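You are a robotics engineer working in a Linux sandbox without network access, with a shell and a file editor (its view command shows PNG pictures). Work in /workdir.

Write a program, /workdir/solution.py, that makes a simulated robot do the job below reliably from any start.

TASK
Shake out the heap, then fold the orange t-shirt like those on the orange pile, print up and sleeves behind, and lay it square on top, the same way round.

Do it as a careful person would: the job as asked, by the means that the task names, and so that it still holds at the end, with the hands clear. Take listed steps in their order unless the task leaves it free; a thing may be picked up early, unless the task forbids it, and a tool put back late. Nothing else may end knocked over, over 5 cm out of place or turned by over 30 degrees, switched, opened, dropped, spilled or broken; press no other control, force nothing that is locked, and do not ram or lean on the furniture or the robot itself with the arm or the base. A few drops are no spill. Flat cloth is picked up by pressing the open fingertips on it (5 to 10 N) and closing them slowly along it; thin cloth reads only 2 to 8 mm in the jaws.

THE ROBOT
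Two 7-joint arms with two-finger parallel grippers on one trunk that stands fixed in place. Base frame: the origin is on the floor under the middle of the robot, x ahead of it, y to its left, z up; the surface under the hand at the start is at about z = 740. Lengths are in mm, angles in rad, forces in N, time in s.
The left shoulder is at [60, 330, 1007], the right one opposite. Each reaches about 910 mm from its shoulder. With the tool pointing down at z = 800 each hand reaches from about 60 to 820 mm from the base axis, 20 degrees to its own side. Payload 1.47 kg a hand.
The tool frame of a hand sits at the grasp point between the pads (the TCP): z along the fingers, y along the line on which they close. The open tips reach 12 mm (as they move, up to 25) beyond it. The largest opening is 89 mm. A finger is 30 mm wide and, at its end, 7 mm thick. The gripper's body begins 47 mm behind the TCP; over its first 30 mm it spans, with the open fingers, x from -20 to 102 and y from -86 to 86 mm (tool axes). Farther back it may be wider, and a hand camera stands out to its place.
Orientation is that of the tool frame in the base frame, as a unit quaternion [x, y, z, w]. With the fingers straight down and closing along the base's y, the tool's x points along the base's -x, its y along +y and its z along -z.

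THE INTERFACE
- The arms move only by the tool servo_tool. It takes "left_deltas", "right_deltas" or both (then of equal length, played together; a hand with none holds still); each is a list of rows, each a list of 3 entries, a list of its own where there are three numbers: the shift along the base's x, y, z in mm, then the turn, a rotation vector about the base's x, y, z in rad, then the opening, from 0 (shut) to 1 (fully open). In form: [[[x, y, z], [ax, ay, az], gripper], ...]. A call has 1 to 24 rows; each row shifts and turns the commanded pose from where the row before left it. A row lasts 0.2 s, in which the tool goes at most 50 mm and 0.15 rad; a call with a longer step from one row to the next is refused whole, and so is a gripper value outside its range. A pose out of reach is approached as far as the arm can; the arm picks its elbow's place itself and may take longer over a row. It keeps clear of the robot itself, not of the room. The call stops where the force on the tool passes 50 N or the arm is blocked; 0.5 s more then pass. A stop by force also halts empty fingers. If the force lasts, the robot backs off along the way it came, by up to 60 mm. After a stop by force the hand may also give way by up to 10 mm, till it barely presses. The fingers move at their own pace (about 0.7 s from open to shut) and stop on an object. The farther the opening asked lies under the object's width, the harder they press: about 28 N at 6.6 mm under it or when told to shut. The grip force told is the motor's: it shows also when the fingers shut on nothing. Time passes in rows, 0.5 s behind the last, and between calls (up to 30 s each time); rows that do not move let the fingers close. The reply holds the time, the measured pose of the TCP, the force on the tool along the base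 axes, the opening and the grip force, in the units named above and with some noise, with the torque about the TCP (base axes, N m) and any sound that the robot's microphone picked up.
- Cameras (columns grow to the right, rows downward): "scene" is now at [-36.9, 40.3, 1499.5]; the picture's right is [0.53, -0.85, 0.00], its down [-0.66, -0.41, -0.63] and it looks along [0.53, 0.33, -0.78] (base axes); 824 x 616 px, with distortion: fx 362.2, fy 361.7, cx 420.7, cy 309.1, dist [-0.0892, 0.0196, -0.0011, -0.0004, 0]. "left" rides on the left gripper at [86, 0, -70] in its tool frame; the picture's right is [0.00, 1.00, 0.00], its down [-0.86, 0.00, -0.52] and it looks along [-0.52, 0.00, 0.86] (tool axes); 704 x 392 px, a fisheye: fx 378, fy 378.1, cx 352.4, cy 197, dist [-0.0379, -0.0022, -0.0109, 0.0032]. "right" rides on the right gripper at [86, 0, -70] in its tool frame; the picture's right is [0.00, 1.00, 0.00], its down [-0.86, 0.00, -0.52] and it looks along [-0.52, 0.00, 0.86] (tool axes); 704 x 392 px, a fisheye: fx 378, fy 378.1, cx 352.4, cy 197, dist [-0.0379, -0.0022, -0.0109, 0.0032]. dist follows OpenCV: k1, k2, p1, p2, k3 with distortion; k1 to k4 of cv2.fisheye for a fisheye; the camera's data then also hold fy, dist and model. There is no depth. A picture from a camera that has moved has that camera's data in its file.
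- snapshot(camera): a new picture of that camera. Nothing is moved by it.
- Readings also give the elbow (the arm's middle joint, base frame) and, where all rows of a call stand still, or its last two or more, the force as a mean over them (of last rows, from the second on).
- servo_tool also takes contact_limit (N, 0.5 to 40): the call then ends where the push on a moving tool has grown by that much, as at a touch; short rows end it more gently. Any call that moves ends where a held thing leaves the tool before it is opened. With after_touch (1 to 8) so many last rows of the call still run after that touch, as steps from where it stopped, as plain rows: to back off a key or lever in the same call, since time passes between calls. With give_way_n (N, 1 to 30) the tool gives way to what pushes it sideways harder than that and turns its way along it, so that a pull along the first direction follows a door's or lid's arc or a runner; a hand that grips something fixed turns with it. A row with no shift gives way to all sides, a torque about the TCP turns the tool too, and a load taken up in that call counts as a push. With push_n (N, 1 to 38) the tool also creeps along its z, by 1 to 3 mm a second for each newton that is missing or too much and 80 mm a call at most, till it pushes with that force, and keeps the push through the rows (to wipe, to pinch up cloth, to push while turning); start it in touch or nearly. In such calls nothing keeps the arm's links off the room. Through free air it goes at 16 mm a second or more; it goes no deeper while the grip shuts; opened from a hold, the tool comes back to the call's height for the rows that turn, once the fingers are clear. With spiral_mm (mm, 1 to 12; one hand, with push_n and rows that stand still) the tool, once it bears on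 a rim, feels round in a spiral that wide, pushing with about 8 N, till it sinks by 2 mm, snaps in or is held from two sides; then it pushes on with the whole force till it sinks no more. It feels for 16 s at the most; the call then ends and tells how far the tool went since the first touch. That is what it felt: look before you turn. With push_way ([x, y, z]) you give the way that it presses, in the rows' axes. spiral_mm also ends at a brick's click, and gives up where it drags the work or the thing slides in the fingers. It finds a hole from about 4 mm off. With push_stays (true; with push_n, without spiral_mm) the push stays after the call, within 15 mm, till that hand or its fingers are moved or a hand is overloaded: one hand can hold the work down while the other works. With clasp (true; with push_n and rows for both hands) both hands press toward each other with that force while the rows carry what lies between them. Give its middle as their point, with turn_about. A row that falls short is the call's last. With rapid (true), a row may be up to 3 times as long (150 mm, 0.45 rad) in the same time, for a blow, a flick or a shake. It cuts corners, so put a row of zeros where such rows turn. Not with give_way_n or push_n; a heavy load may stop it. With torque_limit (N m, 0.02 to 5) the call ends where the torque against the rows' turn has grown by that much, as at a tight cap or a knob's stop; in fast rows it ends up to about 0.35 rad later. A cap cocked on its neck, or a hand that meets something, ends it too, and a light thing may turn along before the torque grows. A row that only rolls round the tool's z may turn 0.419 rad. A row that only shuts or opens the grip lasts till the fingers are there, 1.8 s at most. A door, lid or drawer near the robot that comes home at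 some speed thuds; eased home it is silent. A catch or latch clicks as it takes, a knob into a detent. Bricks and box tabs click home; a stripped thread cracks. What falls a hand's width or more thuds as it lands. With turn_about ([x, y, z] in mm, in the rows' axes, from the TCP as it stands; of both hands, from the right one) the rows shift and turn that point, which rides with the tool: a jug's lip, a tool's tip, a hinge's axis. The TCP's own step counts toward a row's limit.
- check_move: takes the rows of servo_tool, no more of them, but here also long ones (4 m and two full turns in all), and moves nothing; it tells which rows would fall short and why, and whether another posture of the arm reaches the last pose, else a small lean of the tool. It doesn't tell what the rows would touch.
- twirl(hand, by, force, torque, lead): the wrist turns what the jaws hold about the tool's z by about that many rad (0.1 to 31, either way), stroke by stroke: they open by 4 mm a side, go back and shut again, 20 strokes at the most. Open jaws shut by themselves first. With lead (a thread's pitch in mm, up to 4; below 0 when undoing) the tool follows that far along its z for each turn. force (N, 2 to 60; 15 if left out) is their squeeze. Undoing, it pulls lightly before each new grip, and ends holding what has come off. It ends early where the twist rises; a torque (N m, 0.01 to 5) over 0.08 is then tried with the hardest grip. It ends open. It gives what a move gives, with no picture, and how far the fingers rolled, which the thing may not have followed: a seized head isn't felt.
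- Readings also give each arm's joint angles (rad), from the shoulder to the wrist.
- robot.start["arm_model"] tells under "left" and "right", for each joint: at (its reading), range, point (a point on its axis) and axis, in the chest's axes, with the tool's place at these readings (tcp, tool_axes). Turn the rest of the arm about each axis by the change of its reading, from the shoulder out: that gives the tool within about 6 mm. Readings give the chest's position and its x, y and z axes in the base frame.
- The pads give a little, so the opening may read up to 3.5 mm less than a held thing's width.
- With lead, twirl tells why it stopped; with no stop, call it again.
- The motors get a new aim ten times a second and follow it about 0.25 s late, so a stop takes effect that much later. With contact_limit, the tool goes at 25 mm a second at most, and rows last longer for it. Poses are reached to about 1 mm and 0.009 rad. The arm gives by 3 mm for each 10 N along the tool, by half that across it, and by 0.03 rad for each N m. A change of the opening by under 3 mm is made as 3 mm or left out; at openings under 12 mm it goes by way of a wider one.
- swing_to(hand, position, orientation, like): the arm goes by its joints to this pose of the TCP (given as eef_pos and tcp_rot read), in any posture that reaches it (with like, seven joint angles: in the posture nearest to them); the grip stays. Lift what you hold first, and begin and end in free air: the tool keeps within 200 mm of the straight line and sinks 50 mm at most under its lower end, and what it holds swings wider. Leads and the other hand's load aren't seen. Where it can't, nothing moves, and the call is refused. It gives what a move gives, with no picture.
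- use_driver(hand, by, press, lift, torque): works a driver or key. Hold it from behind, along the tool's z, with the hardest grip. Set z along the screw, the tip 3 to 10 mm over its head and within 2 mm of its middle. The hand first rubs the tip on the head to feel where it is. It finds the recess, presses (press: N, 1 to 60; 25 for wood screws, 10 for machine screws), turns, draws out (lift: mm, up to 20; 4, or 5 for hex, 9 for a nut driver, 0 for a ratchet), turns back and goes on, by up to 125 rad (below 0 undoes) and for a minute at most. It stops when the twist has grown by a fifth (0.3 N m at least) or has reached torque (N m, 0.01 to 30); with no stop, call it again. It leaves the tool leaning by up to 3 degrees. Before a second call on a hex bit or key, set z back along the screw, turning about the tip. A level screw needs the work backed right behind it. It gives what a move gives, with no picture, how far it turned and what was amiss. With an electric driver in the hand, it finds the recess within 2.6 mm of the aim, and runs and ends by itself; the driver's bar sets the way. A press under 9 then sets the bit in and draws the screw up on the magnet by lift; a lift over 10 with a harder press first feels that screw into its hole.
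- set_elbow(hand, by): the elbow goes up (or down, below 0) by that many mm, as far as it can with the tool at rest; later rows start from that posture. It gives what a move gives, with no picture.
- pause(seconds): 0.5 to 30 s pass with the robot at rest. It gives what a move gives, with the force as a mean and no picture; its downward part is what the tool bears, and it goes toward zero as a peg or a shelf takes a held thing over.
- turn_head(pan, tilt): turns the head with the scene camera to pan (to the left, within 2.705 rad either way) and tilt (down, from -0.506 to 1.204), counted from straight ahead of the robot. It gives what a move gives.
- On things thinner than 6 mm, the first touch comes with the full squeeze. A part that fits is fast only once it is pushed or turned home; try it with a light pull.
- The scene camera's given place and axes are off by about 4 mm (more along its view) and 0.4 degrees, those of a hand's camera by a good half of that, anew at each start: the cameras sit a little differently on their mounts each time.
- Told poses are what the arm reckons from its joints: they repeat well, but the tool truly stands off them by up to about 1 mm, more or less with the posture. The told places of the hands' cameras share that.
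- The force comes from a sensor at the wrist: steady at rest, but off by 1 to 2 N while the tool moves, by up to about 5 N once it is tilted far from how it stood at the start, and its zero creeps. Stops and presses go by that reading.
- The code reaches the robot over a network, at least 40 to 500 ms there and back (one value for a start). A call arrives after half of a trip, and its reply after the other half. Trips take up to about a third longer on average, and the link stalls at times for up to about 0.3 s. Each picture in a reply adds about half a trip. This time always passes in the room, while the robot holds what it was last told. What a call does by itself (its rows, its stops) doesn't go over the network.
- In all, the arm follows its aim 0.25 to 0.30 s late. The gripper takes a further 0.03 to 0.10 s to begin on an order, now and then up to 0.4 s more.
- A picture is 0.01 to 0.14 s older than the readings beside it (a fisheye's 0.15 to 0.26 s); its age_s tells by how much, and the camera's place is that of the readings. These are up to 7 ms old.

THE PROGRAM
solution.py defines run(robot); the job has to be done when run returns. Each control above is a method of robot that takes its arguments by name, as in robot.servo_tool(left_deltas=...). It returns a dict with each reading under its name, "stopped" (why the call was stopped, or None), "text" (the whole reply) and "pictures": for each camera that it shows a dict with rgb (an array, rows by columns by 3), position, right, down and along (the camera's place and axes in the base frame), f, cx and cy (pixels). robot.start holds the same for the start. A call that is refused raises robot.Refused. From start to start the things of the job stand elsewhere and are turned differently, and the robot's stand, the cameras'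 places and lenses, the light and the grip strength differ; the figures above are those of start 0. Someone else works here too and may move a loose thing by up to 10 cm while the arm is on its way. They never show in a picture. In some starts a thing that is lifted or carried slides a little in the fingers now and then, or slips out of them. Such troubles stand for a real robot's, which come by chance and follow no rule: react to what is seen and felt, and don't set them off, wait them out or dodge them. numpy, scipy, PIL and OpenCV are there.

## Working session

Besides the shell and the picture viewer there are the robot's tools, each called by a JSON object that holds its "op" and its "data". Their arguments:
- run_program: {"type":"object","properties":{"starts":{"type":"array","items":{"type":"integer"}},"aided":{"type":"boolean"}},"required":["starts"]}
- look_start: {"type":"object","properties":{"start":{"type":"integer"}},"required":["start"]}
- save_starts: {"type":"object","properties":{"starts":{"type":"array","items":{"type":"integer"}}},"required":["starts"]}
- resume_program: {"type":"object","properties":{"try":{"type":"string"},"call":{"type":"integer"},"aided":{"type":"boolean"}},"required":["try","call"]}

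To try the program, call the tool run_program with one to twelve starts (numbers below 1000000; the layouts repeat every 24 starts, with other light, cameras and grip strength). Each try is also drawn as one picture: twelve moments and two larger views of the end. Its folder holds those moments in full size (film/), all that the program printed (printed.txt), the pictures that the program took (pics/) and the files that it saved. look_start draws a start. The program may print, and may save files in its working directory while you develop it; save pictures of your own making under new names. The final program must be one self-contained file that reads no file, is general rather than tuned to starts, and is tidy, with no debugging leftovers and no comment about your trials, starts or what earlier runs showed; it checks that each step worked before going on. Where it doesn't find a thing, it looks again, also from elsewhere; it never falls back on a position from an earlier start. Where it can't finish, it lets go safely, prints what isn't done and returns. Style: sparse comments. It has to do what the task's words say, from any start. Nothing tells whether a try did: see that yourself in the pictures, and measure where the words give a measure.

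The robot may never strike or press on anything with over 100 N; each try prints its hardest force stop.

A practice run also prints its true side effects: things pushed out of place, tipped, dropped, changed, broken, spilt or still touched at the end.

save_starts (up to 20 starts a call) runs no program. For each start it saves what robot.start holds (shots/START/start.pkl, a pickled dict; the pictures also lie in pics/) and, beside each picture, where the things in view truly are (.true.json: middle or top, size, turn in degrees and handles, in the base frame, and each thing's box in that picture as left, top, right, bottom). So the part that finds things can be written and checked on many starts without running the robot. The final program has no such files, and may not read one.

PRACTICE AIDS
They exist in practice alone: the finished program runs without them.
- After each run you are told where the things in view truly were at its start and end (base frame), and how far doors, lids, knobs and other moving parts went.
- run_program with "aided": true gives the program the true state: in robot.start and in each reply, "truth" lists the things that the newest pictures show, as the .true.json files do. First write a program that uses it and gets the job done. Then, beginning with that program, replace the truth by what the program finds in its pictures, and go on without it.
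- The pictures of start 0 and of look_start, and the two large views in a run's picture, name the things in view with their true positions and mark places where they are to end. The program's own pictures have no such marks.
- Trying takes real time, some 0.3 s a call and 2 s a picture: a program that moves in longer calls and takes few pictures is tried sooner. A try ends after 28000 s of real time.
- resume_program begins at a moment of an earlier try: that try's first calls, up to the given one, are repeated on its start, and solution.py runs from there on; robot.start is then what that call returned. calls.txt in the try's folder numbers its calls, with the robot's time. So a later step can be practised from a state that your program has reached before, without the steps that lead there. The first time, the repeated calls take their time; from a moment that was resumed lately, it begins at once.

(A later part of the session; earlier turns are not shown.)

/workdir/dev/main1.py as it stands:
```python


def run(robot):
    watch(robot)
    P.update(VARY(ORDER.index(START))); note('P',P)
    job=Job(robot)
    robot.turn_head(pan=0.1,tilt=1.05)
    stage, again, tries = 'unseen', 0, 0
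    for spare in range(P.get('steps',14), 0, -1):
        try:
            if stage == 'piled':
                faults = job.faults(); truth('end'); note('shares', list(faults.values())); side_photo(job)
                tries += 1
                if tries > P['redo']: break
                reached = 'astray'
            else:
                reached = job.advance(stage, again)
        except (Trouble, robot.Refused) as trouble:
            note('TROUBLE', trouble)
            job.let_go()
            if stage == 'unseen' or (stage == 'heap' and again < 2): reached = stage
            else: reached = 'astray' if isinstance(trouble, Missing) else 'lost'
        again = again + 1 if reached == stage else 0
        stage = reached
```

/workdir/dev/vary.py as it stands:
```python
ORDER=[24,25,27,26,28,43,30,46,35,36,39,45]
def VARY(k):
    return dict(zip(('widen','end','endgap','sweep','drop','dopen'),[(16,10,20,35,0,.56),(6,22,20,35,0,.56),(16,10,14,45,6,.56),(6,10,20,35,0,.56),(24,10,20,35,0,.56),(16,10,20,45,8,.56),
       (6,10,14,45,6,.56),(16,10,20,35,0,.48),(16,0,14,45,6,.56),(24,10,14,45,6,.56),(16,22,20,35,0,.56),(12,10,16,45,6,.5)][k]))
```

```bash
cd /workdir/dev; ls -la; cat mk.sh; wc -l head.py motion.py vision.py job.py devhooks.py main1.py vary.py; cat head.py motion.py
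```

```text
total 252
drwxr-xr-x 2 agent agent  4096 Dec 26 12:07 .
drwxr-xr-x 9 agent agent  4096 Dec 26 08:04 ..
-rw-r--r-- 1 agent agent  2643 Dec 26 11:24 devhooks.py
-rw-r--r-- 1 agent agent  2205 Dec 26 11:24 fake.py
-rw-r--r-- 1 agent agent  1143 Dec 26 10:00 fk.py
-rw-r--r-- 1 agent agent   531 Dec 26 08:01 head.py
-rw-r--r-- 1 agent agent 26269 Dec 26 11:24 job.py
-rw-r--r-- 1 agent agent 15385 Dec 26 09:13 job_old1.py
-rw-r--r-- 1 agent agent 20331 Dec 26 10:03 job_old2.py
-rw-r--r-- 1 agent agent 21528 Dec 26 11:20 job_old3.py
-rw-r--r-- 1 agent agent  3341 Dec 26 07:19 lib0.py
-rw-r--r-- 1 agent agent  6160 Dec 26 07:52 lib1.py
-rw-r--r-- 1 agent agent   923 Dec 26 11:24 main1.py
-rwxr-xr-x 1 agent agent   149 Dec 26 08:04 mk.sh
-rw-r--r-- 1 agent agent  9107 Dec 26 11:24 motion.py
-rw-r--r-- 1 agent agent  7839 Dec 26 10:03 motion_old2.py
-rw-r--r-- 1 agent agent  8363 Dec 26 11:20 motion_old3.py
-rw-r--r-- 1 agent agent  1165 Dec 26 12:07 neck.py
-rw-r--r-- 1 agent agent   737 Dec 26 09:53 pin.py
-rw-r--r-- 1 agent agent   562 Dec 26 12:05 rep.py
-rw-r--r-- 1 agent agent   489 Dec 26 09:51 steps.py
-rw-r--r-- 1 agent agent  1262 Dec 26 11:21 t_fin.py
-rw-r--r-- 1 agent agent  1373 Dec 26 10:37 t_hem.py
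-rw-r--r-- 1 agent agent   395 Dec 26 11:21 t_pile.py
-rw-r--r-- 1 agent agent   375 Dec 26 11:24 vary.py
-rw-r--r-- 1 agent agent  1153 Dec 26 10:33 vd.py
-rw-r--r-- 1 agent agent  1114 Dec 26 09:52 vf.py
-rw-r--r-- 1 agent agent   982 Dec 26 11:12 vg.py
-rw-r--r-- 1 agent agent  9014 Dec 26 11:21 vision.py
-rw-r--r-- 1 agent agent  2247 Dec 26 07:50 viz.py
-rw-r--r-- 1 agent agent   900 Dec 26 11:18 vp.py
-rw-r--r-- 1 agent agent   392 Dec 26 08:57 vr.py
-rw-r--r-- 1 agent agent   743 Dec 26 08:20 vs.py
-rw-r--r-- 1 agent agent  1029 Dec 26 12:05 vsh.py
-rw-r--r-- 1 agent agent   754 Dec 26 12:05 vside.py
-rw-r--r-- 1 agent agent  1522 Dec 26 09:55 vt.py
-rw-r--r-- 1 agent agent  1355 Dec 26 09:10 vv.py
#!/bin/bash
cd /workdir/dev; cat head.py motion.py vision.py job.py devhooks.py - > /workdir/solution.py; python3 -m py_compile /workdir/solution.py
   32 head.py
  193 motion.py
  197 vision.py
  510 job.py
   56 devhooks.py
   24 main1.py
    4 vary.py
 1016 total
import cv2
import numpy as np
from scipy import ndimage, optimize
from scipy.spatial.transform import Rotation

TABLE = 740.0


def unit(v):
    return np.asarray(v, float) / (np.linalg.norm(v) + 1e-9)


def polar(a):
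    return np.array([np.cos(a), np.sin(a)])


def angle(v):
    return float(np.arctan2(v[1], v[0]))


def left_of(v):
    return np.array([-v[1], v[0]])


def wrap(a, period=2 * np.pi):
    return (a + period / 2) % period - period / 2


def at(xy, height):
    return np.array([xy[0], xy[1], TABLE + height])


HANDS = ('left', 'right')
SHOULDER = {'left': np.array([60.0, 330.0, 1007.0]), 'right': np.array([60.0, -330.0, 1007.0])}
REACH = 630.0
PINCH = 0.45

# A pose is [x, y, z, heading of the tool's x, lean toward x, lean toward y, opening].


class Trouble(Exception):
    """A step did not work; the hands have to let go and look again."""


class Missing(Trouble):
    """The shirt is not on the free part of the bench."""


def rotation(pose):
    return Rotation.from_rotvec([pose[5], -pose[4], 0]) * Rotation.from_euler('xz', [np.pi, pose[3]])


def stretch(hand, position, lean):
    """Distance from the shoulder to the wrist."""
    tilt = np.linalg.norm(lean)
    axis = np.append(unit(lean) * np.sin(tilt), -np.cos(tilt))
    to_wrist = position - 247 * axis - SHOULDER[hand]
    along = to_wrist @ axis
    return np.hypot(along, np.linalg.norm(to_wrist - along * axis) - 76)


def outward(hand, position):
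    return angle(np.asarray(position)[:2] - SHOULDER[hand][:2])


def needed_lean(hand, position, way=None, most=1.2, base=(0, 0)):
    way = polar(outward(hand, position) if way is None else way)
    leans = base + way * np.arange(0, most + 0.01, 0.04)[:, None]
    stretches = np.array([stretch(hand, position, lean) for lean in leans])
    easy = stretches < REACH - 15
    return leans[np.argmax(easy) if easy.any() else np.argmin(stretches)]


def depth(pose):
    """How far the open hand's lowest point lies under the TCP."""
    half = 7 + 44.5 * pose[6]
    points = [[x, s * y, z] for s in (-1, 1) for x, y, z in (
        (-15, half, 24), (15, half, 24), (-20, half + 40, -47), (20, half + 40, -47), (102, 25, -47))]
    return -rotation(pose).apply(points)[:, 2].min()


def make_pose(hand, position, heading, opening=0.0, lean=None):
    lean = needed_lean(hand, position) if lean is None else lean
    return np.concatenate([position, [heading], lean, [opening]])


def hover(hand, xy, gap, heading, opening=0.0, lean=(0, 0)):
    """The pose that keeps the fingertips at xy, that far over the table, leaning on as the reach demands."""
    lean = needed_lean(hand, at(xy, gap + 24), most=0.85 if gap < 150 else 1.2, base=lean)
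    pose = np.concatenate([at(xy, 0), [heading], lean, [opening]])
    pose[:2] -= 15 * rotation(pose).apply([0, 0, 1])[:2]
    pose[2] += gap + depth(pose)
    return pose


def touching(hand, xy, heading, opening=PINCH, camera_down=0.0):
    """Both fingertips on the table round xy, leaning only as the reach demands; None if it is too far."""
    camera_up = np.cos(heading - outward(hand, xy)) >= 0 and not camera_down
    way = polar(heading) * (1 if camera_up else -1)
    tilt = np.linalg.norm(needed_lean(hand, at(xy, 24), angle(way), 0.8 if camera_up else 0.56))
    tilt = max(tilt, camera_down)
    back = 24 * np.sin(tilt) - 15 * np.cos(tilt) * min(1, tilt / 0.15)
    pose = np.concatenate([at(xy - back * way, 0), [heading], tilt * way, [opening]])
    pose[2] += depth(pose)
    return pose if stretch(hand, pose[:3], pose[4:6]) < REACH else None


def elbow_room(hand, pose):
    """Distance from the wrist to the other arm's shoulder."""
    other = SHOULDER[hand] * [1, -1, 1]
    return np.linalg.norm(pose[:3] - rotation(pose).apply([0, 0, 247]) - other)


def pinch_pose(hand, xy, across, opening=PINCH):
    """A touching pose that closes as nearly along `across` as the reach allows."""
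    out = outward(hand, xy)
    poses = [touching(hand, xy, out + share * wrap(across + np.pi / 2 - out, np.pi), opening)
             for share in np.linspace(1, 0, 7)]
    poses = [pose for pose in poses if pose is not None]
    if not poses:
        raise Trouble('the cloth is out of reach')
    return max(poses, key=lambda pose: min(elbow_room(hand, pose), 225))


def changed(pose, shift=(0, 0, 0), opening=None):
    pose = pose.copy()
    pose[:3] += shift
    if opening is not None:
        pose[6] = opening
    return pose


class Arms:
    def __init__(self, robot):
        self.robot = robot
        self.pose = {hand: np.append(np.zeros(6), min(1, robot.start[hand + '_gripper_width'] / 88)) for hand in HANDS}
        self.read(robot.start)

    def read(self, reply):
        self.reply = reply
        for (hand, pose), sense in zip(self.pose.items(), (1, -1)):
            turn = Rotation.from_quat(reply[hand + '_tcp_rot'])
            axis = turn.apply([0, 0, 1])
            pose[:3] = reply[hand + '_eef_pos']
            pose[4:6] = unit(axis[:2]) * np.arccos(np.clip(-axis[2], -1, 1))
            upright = Rotation.from_rotvec([-pose[5], pose[4], 0]) * turn
            rough = outward(hand, pose) + sense * reply[hand + '_joint angles'][6]
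            pose[3] = rough + wrap(angle(upright.apply([1, 0, 0])) - rough)

    def force(self, hand):
        return np.array(self.reply[hand + '_wrist_force'])

    def holds(self, hand):
        return self.reply[hand + '_gripper_width'] > 1.0

    def go(self, paths, step=48.0, **options):
        """Move the hands in step with each other through their lists of poses."""
        paths = {hand: np.vstack([self.pose[hand], path]) for hand, path in paths.items()}
        turn = 0.42 if options.get('rapid') else 0.14
        rows = {hand: [] for hand in paths}
        for leg in np.stack(list(paths.values()), 1)[1:] - np.stack(list(paths.values()), 1)[:-1]:
            need = np.maximum(np.linalg.norm(leg[:, :3], axis=1) / step,
                              (np.abs(leg[:, 3]) + np.linalg.norm(leg[:, 4:6], axis=1)) / turn)
            count = max(1, int(np.ceil(need.max())))
            for hand, change in zip(paths, leg):
                rows[hand] += [change / count] * count
        poses = {hand: paths[hand][0] + np.cumsum([np.zeros(7)] + rows[hand], axis=0) for hand in paths}
        for first in range(0, len(next(iter(rows.values()))), 24):
            deltas = {}
            for hand in paths:
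                part = poses[hand][first:first + 25]
                deltas[hand + '_deltas'] = [
                    [(b - a)[:3].tolist(), (rotation(b) * rotation(a).inv()).as_rotvec().tolist(),
                     float(np.clip(round(b[6], 3), 0, 1))] for a, b in zip(part, part[1:])]
                self.pose[hand][6] = np.clip(part[-1][6], 0, 1)
            self.read(self.robot.servo_tool(**deltas, **options))
            if self.reply['stopped'] and 'contact_limit' in options:
                break
            if self.reply['stopped']:
                raise Trouble(self.reply['stopped'])
        return max(np.linalg.norm(self.pose[hand][:3] - path[-1, :3]) for hand, path in paths.items())

    def reach(self, paths, within, **options):
        """Like go, but a hand that falls short of its last pose tries again."""
        for _ in range(3):
            short = self.go(paths, **options)
            if short < within:
                return
            note('short', short, self.reply['text'][:300])
            paths = {hand: np.atleast_2d(path)[-1] for hand, path in paths.items()}
        raise Trouble('a hand cannot get to its place')

    def untwist(self, hand):
        """Bring an elbow that has wandered round back over its arm."""
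        joints, pose = self.reply[hand + '_joint angles'], self.pose[hand]
        if abs(joints[2]) > 1.2:
            posture = [outward(hand, pose), -0.3, 0, 2.0, 0, 1.3, joints[6]]
            try:
                self.read(self.robot.swing_to(hand=hand, position=pose[:3].tolist(),
                                              orientation=rotation(pose).as_quat().tolist(), like=posture))
            except self.robot.Refused:
                self.read(self.robot.set_elbow(hand=hand, by=150))
            note('swing', hand, joints, self.reply[hand + '_joint angles'])

    def pinch(self, poses, slides, thickness=4.0, force=7.0, least=1.4):
        """Press on the cloth and close along it, while each hand slides a little. Returns the hands left empty."""
        self.reach({hand: changed(pose, (0, 0, thickness + 65)) for hand, pose in poses.items()}, 8, step=90, rapid=True)
        if self.go({hand: changed(pose, (0, 0, thickness + 1)) for hand, pose in poses.items()}, contact_limit=9) > 20:
            raise Trouble('a hand cannot get down to the cloth')
        self.go({hand: [changed(self.pose[hand], np.append((1 - share) * slides[hand], 0), share * pose[6])
                        for share in (1, 1, 0.8, 0.6, 0.36, 0, 0)] for hand, pose in poses.items()},
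                push_n=force, push_way=[0, 0, -1])
        note('pinch', [(self.reply[h + '_gripper_width'], self.reply[h + '_gripper_force'], self.pose[h][2] - poses[h][2]) for h in poses])
        return [hand for hand in poses if self.reply[hand + '_gripper_width'] < least]

    def tip(self, hand):
        """Where the fingertips are, seen from above."""
        pose = self.pose[hand]
        return pose[:2] + 15 * rotation(pose).apply([0, 0, 1])[:2]

    def release(self, hands, away=(0, 0), opening=0.4):
        self.go({hand: [changed(self.pose[hand], shift, opening) for shift in (
            (0, 0, 0), (away[0] / 2, away[1] / 2, 12), (away[0], away[1], 80))] for hand in hands}, step=40)
```

```bash
cd /workdir/dev; cat job.py
```

```text
# The flat shirt's outline: across from its middle line, and down from the collar's tips.
LENGTH = 426.0
HALF = np.array([[0, 12], [52, 0], [140, 42], [243, 110], [196, 187], [160, 173], [158, LENGTH]])
SHIRT = np.vstack([HALF, HALF[:0:-1] * [-1, 1]])
SIDES = dict(zip(HANDS, (1, -1)))
PILE = 42.0
STEPS = 34
P = dict(hold=130, crease=84, hem=80, hemv=355, tipv=85, toe=0, bite=0.34, origin=122, drag=10, high=275, low=200, back=-5, end=10,
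         endgap=20, dv=40, dopen=0.56, widen=6, sweep=35, drop=0, sopen=0.25, redo=0)


class Job:
    def __init__(self, robot):
        self.robot = robot
        self.arms = Arms(robot)
        self.centre, self.far = np.array([470.0, 380.0]), 640.0
        self.held_at = self.centre

    def parked(self, hand, beside):
        """A pose high over the bench that keeps out of the other hand's way."""
        if hand == 'left':
            return make_pose(hand, [450, max(520, beside + 420), 1150], 0.0, PINCH)
        return make_pose(hand, [min(560, self.far - 170), min(-170, beside - 420), 1050], 0.9, PINCH)

    def look(self, hand, xy, height):
        """Two pictures from one place over xy, which between them see past the fingers."""
        pictures = []
        for lean in (0.56, 0.16):
            pose = np.array([*at(xy, height), 0, lean, 0, 1])
            pose[:3] -= rotation(pose).apply([86, 0, -70])
            while stretch(hand, pose[:3], pose[4:6]) > REACH:
                pose[:3] -= 10 * unit(pose[:3] - SHOULDER[hand])
            self.arms.go({h: [pose if h == hand else self.parked(h, xy[1])] * 2 for h in HANDS}, step=100, rapid=True)
            if not pictures:
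                for h in HANDS:
                    self.arms.untwist(h)
            pictures.append(self.robot.snapshot(camera=hand)['pictures'][hand])
        return pictures

    def survey(self):
        """Find the heap, the pile and the free part of the bench."""
        for shift in ((0, 0), (0, -180), (60, 120), (-80, -320)):
            self.view = top_view(self.look('left', self.centre + shift, 560))
            cloth, self.ink = cloth_mask(self.view)
            found = blobs(cloth)
            piles = [b for b in found if pile_like(self.view, b)]
            heaps = [b for b in found if not any(b is pile for pile in piles)]
            if piles and heaps:
                break
        else:
            raise Trouble('the heap or the pile is not in view')
        self.pile = GRID[piles[0]].mean(0)
        self.shirt, self.line = heaps[0], outline(heaps[0])
        bare, self.things = bench(self.view, cloth, self.shirt)
        bare |= self.shirt
        row, col = (int(c) for c in ndimage.center_of_mass(self.shirt))
        near, far = run_around(bare[max(0, row - 130):row + 130].mean(0) > 0.55, col)
        right, left = run_around(bare[:, near:far].mean(1) > 0.35, row)
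        self.bench = np.zeros_like(bare)
        self.bench[right:left, near:far] = True
        self.near, self.far = GRID[0, near, 0], GRID[0, far, 0]
        self.measure_room()
        self.centre = np.array([(self.near + self.far) / 2 - 20, (self.left + self.right) / 2])
        note('survey', self.near, self.far, self.right, self.left)

    def measure_room(self):
        free = self.bench & ~self.things
        self.room, self.clear = signed_distance(free), signed_distance(~self.things)
        first, last = (int((self.near + x - ORIGIN[0]) / MM) for x in (20, 420))
        rows, _ = ndimage.label(free[:, first:last].all(1))
        ys = GRID[rows == np.argmax(np.bincount(rows)[1:]) + 1, 0, 1]
        self.right, self.left = ys[0], ys[-1]

    def see_shirt(self):
        self.view = top_view(self.look('left', self.centre, 560))
        cloth, self.ink = cloth_mask(self.view)
        found = blobs(cloth)
        piles = [b for b in found if pile_like(self.view, b) and np.linalg.norm(GRID[b].mean(0) - self.pile) < 160]
        others = [b for b in found if not any(b is pile for pile in piles)]
        if piles and others:
            self.pile = GRID[piles[0]].mean(0)
            bare, things = bench(self.view, cloth, others[0])
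            self.things = morph(self.things & ~bare, cv2.MORPH_OPEN, 6) | things
            self.measure_room()
        else:
            others = blobs(cloth & (self.clear > 0), 3000)
        if not others:
            raise Missing('the shirt is not on the bench')
        self.shirt, self.line = others[0], outline(others[0])

    def lay_trailing(self, height):
        """Lay down what hangs from the left hand so that its lowest tip trails on the right."""
        end = np.array([self.near + 210, min(self.left - 30, self.right + 600)])
        start = end - np.array([0.18, 1.12]) * height
        self.arms.go({'left': [hover('left', start, height, 0), hover('left', start + [0, 15], height, 0)]})
        self.arms.go({'left': [hover('left', end - [0, 25], 20, 0), hover('left', end, 10, 0)]}, step=42)
        self.arms.release(['left'], (0, 20))
        self.held_at = end

    def shake_heap(self):
        xy = GRID[self.shirt].mean(0)
        grip = hover('left', xy, 45, 0, 0.5)
        self.arms.go({'left': [changed(grip, (0, 0, 110)), grip]})
        self.arms.go({'left': changed(grip, opening=0)})
        if not self.arms.holds('left'):
            raise Trouble('the heap was missed')
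        self.arms.go({'left': hover('left', xy, 400, 0)})
        high = self.arms.pose['left'].copy()
        low = changed(high, (0, 0, -80))
        self.arms.go({'left': [low, low, high, high, low, low, high, high]}, step=140, rapid=True)
        self.lay_trailing(380)

    def farthest(self, place):
        return np.argmax(np.linalg.norm(self.line - place, axis=1) * (sample(self.clear, self.line) > 25))

    def tip(self, k):
        """A point of the outline, and the way from there into the cloth."""
        around = self.line[np.arange(k - 15, k + 16) % len(self.line)]
        return self.line[k], unit(around.mean(0) - self.line[k])

    def take(self, edges, thickness=5.0, bite=PINCH):
        """Pinch the cloth's edge, given for each hand as a point and the way into the cloth."""
        empty = list(edges)
        for extra in (0, 0.15):
            poses = {hand: pinch_pose(hand, edges[hand][0] + (44 * (bite + extra) - 6) * edges[hand][1],
                                      angle(edges[hand][1]), bite + extra) for hand in empty}
            empty = self.arms.pinch(poses, {hand: 6 * edges[hand][1] for hand in empty}, thickness)
            if not empty:
                return
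            self.arms.release(empty)
        raise Trouble('the pinch is empty')

    def hang(self, k):
        self.take({'left': self.tip(k)})
        self.arms.go({'left': hover('left', self.arms.tip('left'), 300, 0)})
        self.lay_trailing(520)

    def grip(self):
        """The middle between the hands, the angle from right to left, their distance and how each is turned."""
        left, right = (self.arms.tip(hand) for hand in HANDS)
        across = angle(left - right)
        return (left + right) / 2, across, np.linalg.norm(left - right), {h: self.arms.pose[h][3] - across for h in HANDS}

    @staticmethod
    def carry(middle, across, width, gap, turns):
        return {hand: hover(hand, middle + side * width / 2 * polar(across), gap, across + turns[hand])
                for hand, side in SIDES.items()}

    def glide(self, *stations, **options):
        self.arms.reach({hand: [poses[hand] for poses in stations] for hand in HANDS}, 40, **options)

    def ends(self):
        """The held end of the trailed shirt, and the hem's apex at its other end, away from the collar."""
        last = self.farthest(self.held_at)
        first = self.farthest(self.line[last])
        axis = unit(self.line[last] - self.line[first])
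        along, aside = np.array([axis, left_of(axis)]) @ (self.line - self.line[first]).T
        bend = np.where((along > 45) & (along < 150), bends(self.line, 9), 0)
        collars = [c for c in find_collars(self.line) if c['error'] < 1.3 and c['width'] > 80]
        if bend.min() < -0.8:
            side = np.sign(wrap(first - np.argmin(bend), len(self.line)))
        elif collars:
            side = -np.sign((collars[0]['middle'] - self.line[first]) @ left_of(axis))
        else:
            side = np.sign(left_of(axis)[0])
        for k in np.argsort(-(along + 1.4 * side * aside)):
            xy = self.line[k]
            if (along[k] > 0.75 * along[last] and sample(self.room, xy[None])[0] > 5
                    and touching('right', xy + 10 * polar(outward('right', xy)), outward('right', xy)) is not None):
                return {'left': self.tip(first), 'right': self.tip(k)}
        raise Trouble('the trailing end is out of reach')

    def spread_diagonal(self):
        self.take(self.ends())
        middle, across, width, turns = self.grip()
        start = np.array([max(self.near + 20, 250), self.right + 50 + width / 2])
        end = start + [360, 0]
        self.glide(self.carry(middle, across, width, 120, turns), self.carry(start, np.pi / 2, width + 10, 330, turns))
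        note('diagonal', width)
        self.glide(self.carry(end - [25, 0], np.pi / 2, width + 10, 25, turns),
                   self.carry(end, np.pi / 2, width + 10, 10, turns), step=42)
        self.arms.release(HANDS, (15, 0))
        self.held_at = end - [0, width / 2]

    def find_collar(self, straight=60):
        for collar in find_collars(self.line):
            note('collar', collar['width'], collar['dip'], collar['error'], [s[1:] for s in collar['sides']])
            if collar['error'] < 1.3 and collar['width'] > 80 and min(s[2] for s in collar['sides']) >= straight:
                return collar
        return None

    def face_up(self, collar):
        strength = neckline_depth(self.view, collar)
        chest = np.linalg.norm(GRID[self.ink] - collar['middle'] - 125 * collar['frame'][1], axis=1) < 50
        note('face', strength, chest.sum() * MM ** 2)
        return strength > 0.028 or chest.sum() * MM ** 2 > 400

    def nearest(self, place):
        return np.argmin(np.linalg.norm(self.line - place, axis=1))

    def shoulders(self, collar):
        """The shoulder edges for the two hands, and whether the print would face the robot once they are lifted."""
        across, down = collar['frame']
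        edges = []
        for side, (end, _, _) in zip((-1, 1), collar['sides']):
            tip = collar['middle'] + side * across * collar['width'] / 2
            along = unit(end - tip)
            edges.append((self.line[self.nearest(tip + P['hold'] * along)], side * left_of(along)))
        edges.sort(key=lambda edge: -(edge[0] @ polar(1.1)))
        top_faces_robot = down @ left_of(edges[0][0] - edges[1][0]) > 0
        return dict(zip(HANDS, edges)), top_faces_robot == self.face_up(collar)

    def sleeve_beyond(self, collar, shoulder):
        across, down = collar['frame']
        return self.nearest(collar['middle'] + np.sign((shoulder - collar['middle']) @ across) * 265 * across + 110 * down)

    def plan_flat(self, width):
        """Where on the free table two hands can lay the shirt: the collar's middle and the way to the hem."""
        best = (-np.inf, None, None)
        edge = np.vstack([np.linspace(a, b, 4, endpoint=False) for a, b in zip(SHIRT, np.roll(SHIRT, -1, 0))])
        xs, ys = np.meshgrid(np.arange(self.near, self.near + 160, 10), np.arange(self.right + 150, self.left - 150, 10))
        tops = np.stack([xs.ravel(), ys.ravel()], 1)
        for way in np.radians(np.arange(-30, 16, 5)):
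            down = polar(way)
            spots = tops[:, None] + edge @ np.array([left_of(down), down])
            for top, room, clear in zip(tops, sample(self.room, spots).min(1), sample(self.clear, spots).min(1)):
                right = top - left_of(down) * width / 2
                reaches = ((at(right + 35 * down, 30), 0.75), (at(right + 420 * down, 340), 1.1),
                           (at(top + 40 * down - 84 * left_of(down), 30), 0.42))
                slack = min(REACH - stretch('right', p, polar(outward('right', p)) * tilt) for p, tilt in reaches)
                score = (2 * min(room, 25) + min(clear, 60) + 2 * min(slack, 0) + 0.1 * min(slack, 60) - 20 * abs(way)
                         + 0.3 * min(top[0], 270))
                if score > best[0]:
                    best = (score, top, down, room, clear, slack)
        note('plan', best)
        return best[1:3]

    def lay_by_shoulders(self, collar, edges):
        self.take(edges, 4)
        middle, across, width, turns = self.grip()
        held = (middle - collar['middle']) @ collar['frame'][1]
        top, way = self.plan_flat(width)
        end = top + (held - 5) * way
        hanging = LENGTH - held

        def station(ahead, gap):
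            return self.carry(end + ahead * way, angle(way) + np.pi / 2, width + 8, gap, turns)

        self.glide(self.carry(middle, across, width, 150, turns), station(hanging + 25, hanging + 35), step=45)
        note('shoulders', width, held)
        self.glide(station(hanging - 35, hanging - 5), station(25, 25), station(0, 8), step=42)
        self.arms.release(HANDS, -15 * way)
        self.held_at = end

    def set_frame(self, collar):
        """The shirt's own axes: from the collar's middle toward the middle of its lower body."""
        self.top = collar['middle']
        points = GRID[self.shirt] - self.top
        lower = points[points @ collar['frame'][1] > 215]
        down = unit(lower.mean(0)) if len(lower) else collar['frame'][1]
        self.frame = np.array([left_of(down), down])

    @property
    def own(self):
        return (self.line - self.top) @ self.frame.T

    def place(self, u, v):
        return self.top + np.array([u, v]) @ self.frame

    def edge_at(self, side, v):
        own = self.own
        return (side * own[np.abs(own[:, 1] - v) < 6, 0]).max(initial=0)

    def lies_flat(self, collar):
        """Whether the shirt lies open, print down, with its collar toward the robot."""
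        self.set_frame(collar)
        own = self.own
        sides = [self.edge_at(side, v) for side in (1, -1) for v in (215, 260, 305)]
        sleeves = [(side * own[own[:, 1] < 215, 0]).max() for side in (1, -1)]
        hem = min(own[np.abs(own[:, 0] - u) < 15, 1].max(initial=0) for u in (-110, 0, 110))
        skew = angle(self.frame @ collar['frame'][1]) - np.pi / 2
        note('flat', sides, sleeves, hem, skew, angle(self.frame[1]))
        return (140 < min(sides) and max(sides) < 175 and min(sleeves) > 200 and hem > LENGTH - 20 and abs(skew) < 0.12
                and self.frame[1, 0] > 0.75 and self.shoulder_pinch('right', 84, 40) is not None and not self.face_up(collar))

    def sleeve_tip(self, side):
        own = self.own
        return own[np.argmax(np.where(own[:, 1] < 230, own @ (polar(0.1) * [side, 1]), 0))]

    def fold_over(self, side, edge, crease, level, stack):
        """Turn the edge over the crease to that level of the shirt, and brush it flat on leaving."""
        way = -side * self.frame[0]
        self.take({'left': (self.place(*edge), way)}, 4, P['bite'])
        start, heading = self.arms.tip('left'), self.arms.pose['left'][3]
        reach = (self.top - start) @ way - crease
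        rise = (level - edge[1]) * self.frame[1]
        twist = 2 * wrap(angle(self.frame[1]) - heading, np.pi)
        note('fold', side, edge, reach, twist)

        def pose(along, gap, share=1.0, opening=0.0):
            return hover('left', start + along * way + share * rise, gap, heading + share * twist, opening)

        self.arms.go({'left': [pose(0.25 * reach, 0.4 * reach + 3, 0.1), pose(0.9 * reach, 0.8 * reach + 3, 0.45),
                               pose(1.5 * reach, 0.55 * reach + stack / 2, 0.8), pose(2 * reach, stack)]}, step=25)
        if not self.arms.holds('left'):
            raise Trouble('the edge slipped')
        self.arms.go({'left': [pose(2 * reach + along, stack + up, opening=0.22)
                               for along, up in ((0, -1), (1, -1), (30, 12), (45, 80))]}, step=30)

    def refresh(self):
        self.see_shirt()
        note('edges', 1, self.top, *[[int(self.edge_at(side, v)) for v in range(40, 420, 40)] for side in (1, -1)], STATE['truth']['top_z'])

    def excess(self, side):
        """The point that stands out farthest on that side of the strip, and by how much."""
        own = self.own
        over = side * own[:, 0] - np.interp(own[:, 1], (60, 160, LENGTH), (102, 88, 80))
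        return own[np.argmax(over)], over.max()

    def fold_sides(self):
        for side, stack in ((1, 11), (-1, 19)):
            self.fold_over(side, (side * self.edge_at(side, P['hemv']), P['hemv']), P['hem'], P['hemv'], 9)
            self.refresh()
            self.fold_over(side, self.sleeve_tip(side) + [0, 4], P['crease'], P['tipv'], stack)
            self.refresh()
            point, over = self.excess(side)
            if over > 30:
                self.fold_over(side, point, P['crease'], point[1], stack)
                self.refresh()
        narrowest = min(self.edge_at(side, v) for side in (1, -1) for v in range(60, 400, 30))
        note('strip', narrowest, [self.excess(side)[1] for side in (1, -1)])
        if narrowest < 52 or max(self.excess(side)[1] for side in (1, -1)) > 18:
            raise Trouble('the sides are not folded straight')

    def see_stack(self, height):
        view = top_view(self.look('right', self.pile, 480), height)
        found = blobs(cloth_mask(view)[0])
        return view, sorted(found, key=lambda b: np.linalg.norm(GRID[b].mean(0) - self.pile))

    def see_pile(self):
        """The pile's middle, and the way to its collar: the print's disc lies the other way."""
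        for _ in range(3):
            view, found = self.see_stack(PILE - 8)
            piles = [b for b in found if pile_like(view, b)]
            if not piles:
                continue
            centre, size, turn = cv2.minAreaRect(outline(piles[0]).astype(np.float32))
            moved, self.pile = np.linalg.norm(self.pile - centre), np.array(centre)
            self.disc = find_disc(view, piles[0])[0]
            self.pile_way = max((polar(np.radians(turn + k)) for k in (0, 90, 180, 270)),
                                key=lambda way: way @ (self.pile - self.disc))
            note('pile', self.pile, size, np.degrees(angle(self.pile_way)))
            if moved < 50:
                return
        raise Trouble('the pile is not in view')

    @staticmethod
    def facing_out(hand, xy, way):
        """The heading that closes the jaws along the way, with the camera turned from the other hand."""
        return outward(hand, xy) + np.clip(angle(way) + SIDES[hand] * 1.45 - outward(hand, xy), -2.75, 2.75)

    def shoulder_pinch(self, hand, u, v):
        xy = self.place(SIDES[hand] * u, v)
        return touching(hand, xy, self.facing_out(hand, xy, self.frame[1]), P['dopen'], 0.2)

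    def drape(self):
        """Lift the strip by its shoulders, trail its lower half onto the pile and lay the upper half back over it."""
        down = self.frame[1]
        empty = list(HANDS)
        for deeper in (0, 8, 4):
            poses = {hand: self.shoulder_pinch(hand, np.clip(self.edge_at(SIDES[hand], 55) - 10, 74, 84), P['dv'] + deeper)
                     for hand in empty}
            if any(pose is None for pose in poses.values()):
                raise Trouble('the shoulders are out of reach')
            empty = self.arms.pinch(poses, {hand: 5 * down for hand in empty}, 7, 8, 2.3)
            if not empty:
                break
            self.arms.release(empty)
        else:
            raise Trouble('the pinch is empty')
        middle, _, width, _ = self.grip()
        aside, held = self.frame @ (middle - self.top)
        hanging = LENGTH - held
        note('drape', width, aside, held)

        def station(xy, way, gap, widen=P['widen']):
            poses = {}
            for hand, side in SIDES.items():
                spot = xy + side * (width + widen) / 2 * left_of(way)
                poses[hand] = hover(hand, spot, gap, self.facing_out(hand, spot, way), lean=-0.22 * side * left_of(way))
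            return poses

        self.glide(station(middle + 15 * down, down, 50), station(middle + 130 * down, down, 220),
                   station(middle + 240 * down, down, hanging + 80), step=35)
        way = self.pile_way
        fold = self.pile - P['origin'] * way + (aside - 2) * left_of(way)

        def over(along, gap):
            return station(fold + along * way, way, PILE + gap)

        self.glide(over(175, hanging + 38), over(175, hanging + 20), step=30)
        photo(self.robot)
        self.glide(over(140, hanging - 15), over(P['drag'], P['high']), step=25)
        photo(self.robot)
        self.glide(over(P['back'], P['low']), step=25)
        photo(self.robot)
        end = 222 - held + P['end']
        self.glide(over(end - 30, P['endgap'] + 30), over(end, P['endgap']), step=25)
        photo(self.robot)
        if not all(self.arms.holds(hand) for hand in HANDS):
            raise Trouble('a shoulder slipped')
        self.arms.go({hand: [changed(self.arms.pose[hand], (*(along * way), up), P['sopen'])
                             for along, up in ((2, 0), (4, 0), (P['sweep'], -P['drop']), (P['sweep'] + 20, 90))] for hand in HANDS}, step=30)

    def faults(self):
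        """What is wrong with the shirt as it lies on the pile, each with its share of what is allowed."""
        view, found = self.see_stack(PILE + 20)
        disc, roundness = find_disc(view, found[0]) if found else (None, 0)
        if disc is None or len(found) > 1:
            return {'it does not lie print up on the pile': 9.0}
        frame = np.array([left_of(self.pile_way), self.pile_way])
        u, v = frame @ (outline(found[0]) - self.pile).T
        aside, ahead = frame @ (disc - self.disc)
        a, b = np.moveaxis((GRID - disc) @ frame.T, -1, 0)
        plain = (morph(found[0], cv2.MORPH_ERODE, 12) & (np.hypot(a, b) > 44) & (b > -80) & (b < 58)
                 & ((np.abs(a) > 60) | (b > -35)))
        note('faults', [u.min(), u.max(), v.min(), v.max()], aside, ahead, roundness, wrinkles(view, plain))
        return {'it stands out at a side': (np.abs(u).max() - 90) / 18,
                'it stands out at an end': (np.abs(v).max() - 109) / 23,
                'it lies off the middle': max(abs(aside) / 16, abs(ahead - 12) / 26),
                'it is not smooth': max((1 - roundness) / 0.14, wrinkles(view, plain) / 0.056)}

    def take_back(self):
        """Pick the shirt off the pile and trail it out on the bench."""
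        self.arms.go({'right': self.parked('right', self.pile[1])})
        for along in (55, -20):
            pose = pinch_pose('left', self.pile + along * self.pile_way, angle(self.pile_way))
            if not self.arms.pinch({'left': pose}, {'left': np.zeros(2)}, PILE + 20):
                self.arms.go({'left': hover('left', self.arms.tip('left'), PILE + 520, -0.5)}, step=35)
                return self.lay_trailing(520)
            self.arms.release(['left'])
        raise Trouble('the shirt is not on the pile')

    def let_go(self):
        """Lay down whatever still hangs from a hand, and raise both hands."""
        holding = [hand for hand in HANDS if self.arms.holds(hand) and self.arms.pose[hand][6] < 0.05]
        free = {hand: changed(self.arms.pose[hand], (0, 0, max(0, TABLE + 130 - self.arms.pose[hand][2])), PINCH)
                for hand in HANDS if hand not in holding}
        if free:
            self.arms.go(free)
        if not holding:
            return
        if all(self.arms.pose[hand][2] < TABLE + 70 for hand in holding):
            return self.arms.release(holding)
        if holding == ['left']:
            self.arms.go({'right': self.parked('right', 100)})
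            self.arms.go({'left': hover('left', self.arms.tip('left'), 540, 0)})
            return self.lay_trailing(520)
        if holding == ['right']:
            self.arms.go({'left': self.parked('left', 200)})
            spot = np.array([self.near + 170, self.right + 170])
            turn = outward('right', spot)
            self.arms.go({'right': [hover('right', self.arms.tip('right'), 500, turn), hover('right', spot, 480, turn),
                                    hover('right', spot, 40, turn)]})
        else:
            middle, across, width, turns = self.grip()
            spot = np.array([self.near + 170, self.right + 60 + width / 2])
            self.glide(self.carry(middle, across, width, 470, turns), self.carry(spot + [120, 0], np.pi / 2, width, 470, turns),
                       self.carry(spot, np.pi / 2, width, 30, turns))
        self.arms.release(holding)
        self.held_at = self.arms.tip(holding[0])

    def open_out(self, last, again):
        """One step toward the flat shirt, chosen by what the last one has left. Returns the stage reached."""
        self.see_shirt()
        truth(last)
        collar = self.find_collar()
        if collar and last in ('shoulders', 'lost') and self.lies_flat(collar):
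            return 'flat'
        if collar and last in ('diagonal', 'shoulders', 'lost') and again < 2:
            edges, print_faces_robot = self.shoulders(collar)
            if print_faces_robot:
                self.lay_by_shoulders(collar, edges)
                return 'shoulders'
            self.hang(self.sleeve_beyond(collar, edges['right'][0]))
            return 'hung'
        if last == 'hung':
            self.spread_diagonal()
            return 'diagonal'
        self.hang(self.farthest(self.line[self.farthest(self.held_at)] if last == 'diagonal' else self.held_at))
        return 'shaken' if last == 'fetched' else 'hung'

    def advance(self, stage, again):
        if stage == 'unseen':
            self.survey()
            return 'heap'
        if stage == 'heap':
            if again:
                self.see_shirt()
            self.shake_heap()
            return 'shaken'
        if stage == 'flat':
            self.fold_sides()
            self.see_pile()
            self.drape()
            return 'piled'
        if stage == 'astray':
            self.take_back()
            return 'fetched'
        return self.open_out(stage, again)
```

```bash
cd /workdir/dev; cat vision.py
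```

```text
MM = 1.5
ORIGIN = np.array([60.0, -330.0])
GRID = np.stack(np.meshgrid(np.arange(660), np.arange(860)), -1) * MM + ORIGIN


def disc(mm):
    n = 2 * int(round(mm / MM)) + 1
    return cv2.getStructuringElement(cv2.MORPH_ELLIPSE, (n, n))


def morph(mask, op, mm):
    return cv2.morphologyEx(mask.astype(np.uint8), op, disc(mm)) > 0


def sample(image, points):
    px = (np.asarray(points, float) - ORIGIN) / MM
    return ndimage.map_coordinates(image, [px[..., 1], px[..., 0]], order=1, mode='nearest')


def project(picture, points):
    """Pixels of base-frame points in a hand camera's fisheye picture."""
    d = points - picture['position']
    x, y, z = (d @ np.asarray(picture[k]) for k in ('right', 'down', 'along'))
    r = np.hypot(x, y) + 1e-9
    t = np.arctan2(r, z)
    scale = np.minimum(t, 1.3) * np.polyval([*picture['dist'][::-1], 1], np.minimum(t, 1.3) ** 2) / r
    return picture['f'] * x * scale + picture['cx'], picture['fy'] * y * scale + picture['cy']


def top_view(pictures, height=5.0):
    """The pictures blended into one view from above of the plane at that height."""
    points = np.dstack([GRID, np.full(GRID.shape[:2], TABLE + height)])
    total, weights = 0.0, 0.0
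    for picture in pictures:
        u, v = (c.astype(np.float32) for c in project(picture, points))
        rows, cols = picture['rgb'].shape[:2]
        usable = np.zeros((rows, cols), np.uint8)
        usable[4:int(0.58 * rows), 35:-35] = 1
        usable[4:-4, int(0.36 * cols):int(0.64 * cols)] = 1
        weight = cv2.remap(cv2.distanceTransform(usable, cv2.DIST_L2, 3), u, v, cv2.INTER_LINEAR)
        weight = weight[..., None] ** 4
        total = total + weight * cv2.remap(picture['rgb'], u, v, cv2.INTER_CUBIC)
        weights = weights + weight
    return (total / (weights + 1e-6)).astype(np.float32)


def redness(view):
    soft = cv2.GaussianBlur(view, (0, 0), 1.0)
    return (soft[..., 0] - soft[..., 1]) / (soft[..., 0] + soft[..., 1] + 8)


def cloth_mask(view):
    """Orange cloth with its print, and the print's dark ink alone."""
    red = redness(view)
    light = cv2.GaussianBlur(view[..., 0], (0, 0), 1.0)
    lit = light > 0.4 * np.percentile(light[light > 0], 80)
    wood = np.median(red[lit])
    orange = np.median(red[lit & (red > wood + 0.7 * (np.percentile(red[lit], 99) - wood))])
    cloth = morph(red > wood + 0.55 * (orange - wood), cv2.MORPH_OPEN, 3)
    dark = (light > 0) & (light < 0.55 * np.median(light[cloth & lit])) & ~cloth
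    blue = cv2.GaussianBlur(view[..., 2], (0, 0), 1.5)
    ink = morph(dark & (blue > 0.45 * light), cv2.MORPH_OPEN, 3) & morph(cloth, cv2.MORPH_CLOSE, 45)
    whole = ndimage.binary_fill_holes(morph(cloth | ink, cv2.MORPH_CLOSE, 2))
    return whole, ink | morph(dark & whole, cv2.MORPH_OPEN, 3)


def blobs(mask, least=12000):
    labels, n = ndimage.label(mask)
    sizes = np.bincount(labels.ravel())[1:] * MM ** 2
    return [labels == k + 1 for k in np.argsort(-sizes) if sizes[k] > least]


def outline(mask, step=2.0):
    """The mask's edge, anticlockwise from above, at even steps."""
    contours, _ = cv2.findContours(mask.astype(np.uint8), cv2.RETR_EXTERNAL, cv2.CHAIN_APPROX_NONE)
    line = max(contours, key=len)[:, 0] * MM + ORIGIN
    if cv2.contourArea(line.astype(np.float32), True) < 0:
        line = line[::-1]
    line = ndimage.gaussian_filter1d(line, 1.0, axis=0, mode='wrap')
    line = np.vstack([line, line[:1]])
    run = np.append(0, np.cumsum(np.linalg.norm(np.diff(line, axis=0), axis=1)))
    even = np.arange(0, run[-1], step)
    return np.stack([np.interp(even, run, line[:, k]) for k in (0, 1)], 1)


def bends(line, reach):
    """How far the outline turns outward at each point, in rad."""
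    before, after = line - np.roll(line, reach, 0), np.roll(line, -reach, 0) - line
    return wrap(np.arctan2(after[:, 1], after[:, 0]) - np.arctan2(before[:, 1], before[:, 0]))


def corners(line, reach=6, least=0.5):
    bend = bends(line, reach)
    return np.flatnonzero((bend == ndimage.maximum_filter1d(bend, 2 * reach + 1, mode='wrap')) & (bend > least))


def seams(view):
    """Depth of thin dark lines, as a share of the brightness round them."""
    light = np.log(cv2.GaussianBlur(view[..., 0] + view[..., 1], (0, 0), 1.0) + 5)
    return cv2.morphologyEx(light, cv2.MORPH_BLACKHAT, disc(6))


def find_collars(line):
    """Notches in the outline that are shaped like the neck opening, best first."""
    found, n, tips = [], len(line), corners(line)
    for i in tips:
        for j in tips:
            span = (j - i) % n
            width = np.linalg.norm(line[j] - line[i])
            if not (70 < width < 122 and 2 * span < 1.35 * width + 10):
                continue
            across = unit(line[j] - line[i])
            frame = np.array([across, left_of(across)])
            middle = (line[i] + line[j]) / 2
            u, v = frame @ (line[np.arange(i, i + span + 1) % n] - middle).T
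            arc = 1 - np.abs(2 * u / width) ** 2.6
            dip = (arc @ v) / (arc @ arc)
            error = np.sqrt(np.mean((v - dip * arc) ** 2))
            if not (6 < dip < 28 and error < 3.2):
                continue
            sides = []
            for start, way in ((i, -1), (j, 1)):
                edge = line[(start + way * np.arange(8, 48)) % n]
                first = frame @ unit(edge[16] - edge[0])
                slope = np.arctan2(first[1], way * first[0])
                off = np.abs((edge - edge[0]) @ left_of(first @ frame))
                bad = np.flatnonzero(off > 4 + 0.25 * np.maximum(0, 2 * np.arange(40) - 32))
                straight = 16 + 2 * (bad[0] if len(bad) else 40)
                sides.append((edge[-1], slope, straight if 0.05 < slope < 0.95 else 0))
            found.append(dict(middle=middle, frame=frame, width=width, dip=dip, error=error, sides=sides))
    return sorted(found, key=lambda c: c['error'] - 0.03 * sum(s[2] for s in c['sides']))


def neckline_depth(view, collar):
    """Strength of the front's deep neck seam below the collar; the back has none there."""
    lines = seams(view)
    t = np.linspace(0.5, np.pi - 0.5, 30)
    return max(np.percentile(sample(lines, collar['middle'] + np.stack(
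        [shift + half * np.cos(t), deep * np.sin(t)], 1) @ collar['frame']), 35)
        for half in np.arange(48, 70, 3) for deep in np.arange(52, 82, 2) for shift in (-4, 0, 4))


def run_around(flags, index):
    """First and last index of the run of true flags round the index."""
    labels, _ = ndimage.label(flags)
    where = np.flatnonzero(labels == labels[index])
    return where[0], where[-1]


def bench(view, cloth, shirt):
    """Where the bare bench top shows round the shirt, and the things that stand on it."""
    soft = cv2.GaussianBlur(view, (0, 0), 2.0)
    red, light = redness(soft), soft[..., 1]
    yellow = (soft[..., 1] - soft[..., 2]) / (soft[..., 1] + soft[..., 2] + 8)
    ring = morph(shirt, cv2.MORPH_DILATE, 90) & ~morph(cloth, cv2.MORPH_DILATE, 15) & (light > 0)
    wood_red, wood_yellow, wood_light = (np.median(a[ring]) for a in (red, yellow, light))
    tinted = red > wood_red + 0.22 * (np.median(red[shirt]) - wood_red)
    bare = (yellow > 0.62 * wood_yellow) & (light > 0.5 * wood_light) & ~tinted
    things = np.zeros_like(bare)
    beside = morph(shirt, cv2.MORPH_DILATE, 16)
    for thing in blobs(morph(tinted & ~morph(shirt, cv2.MORPH_DILATE, 12), cv2.MORPH_OPEN, 6), 3000):
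        if not (thing & beside).any() or (thing & cloth).any():
            things |= ndimage.binary_fill_holes(thing)
    return bare, things


def signed_distance(mask):
    inside, outside = (cv2.distanceTransform(m.astype(np.uint8), cv2.DIST_L2, 5) for m in (mask, ~mask))
    return (inside - outside) * MM


def find_disc(view, blob):
    """Middle of the print's disc on a blob of cloth, and how round it shows (1 when it lies flat)."""
    red = redness(view)
    orange = np.median(red[blob])
    palest = np.percentile(red[morph(blob, cv2.MORPH_ERODE, 9)], 8)
    pale = ndimage.binary_fill_holes(blob & (red < (orange + palest) / 2))
    found = blobs(morph(pale, cv2.MORPH_OPEN, 17), 2000)
    if not found or palest > 0.8 * orange:
        return None, 0.0
    spread = np.linalg.eigvalsh(np.cov(GRID[found[0]].T))
    return GRID[found[0]].mean(0), np.sqrt(spread[0] / spread[1])


def pile_like(view, blob):
    """Whether a blob is a neat rectangle with the print on it."""
    _, size, _ = cv2.minAreaRect(outline(blob).astype(np.float32))
    return (150 < min(size) < 270 and max(size) < 310 and blob.sum() * MM ** 2 > 0.82 * size[0] * size[1]
            and find_disc(view, blob)[0] is not None)


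def wrinkles(view, plain):
    """Contrast of finger-wide light and shade on the plain cloth."""
    light, weight = np.log(view[..., 0] + 5), plain.astype(np.float32)
    fine, wide = (cv2.GaussianBlur(light * weight, (0, 0), mm / MM) / (cv2.GaussianBlur(weight, (0, 0), mm / MM) + 1e-6)
                  for mm in (3, 9))
    return np.percentile(np.abs(fine - wide)[plain], 97)
```

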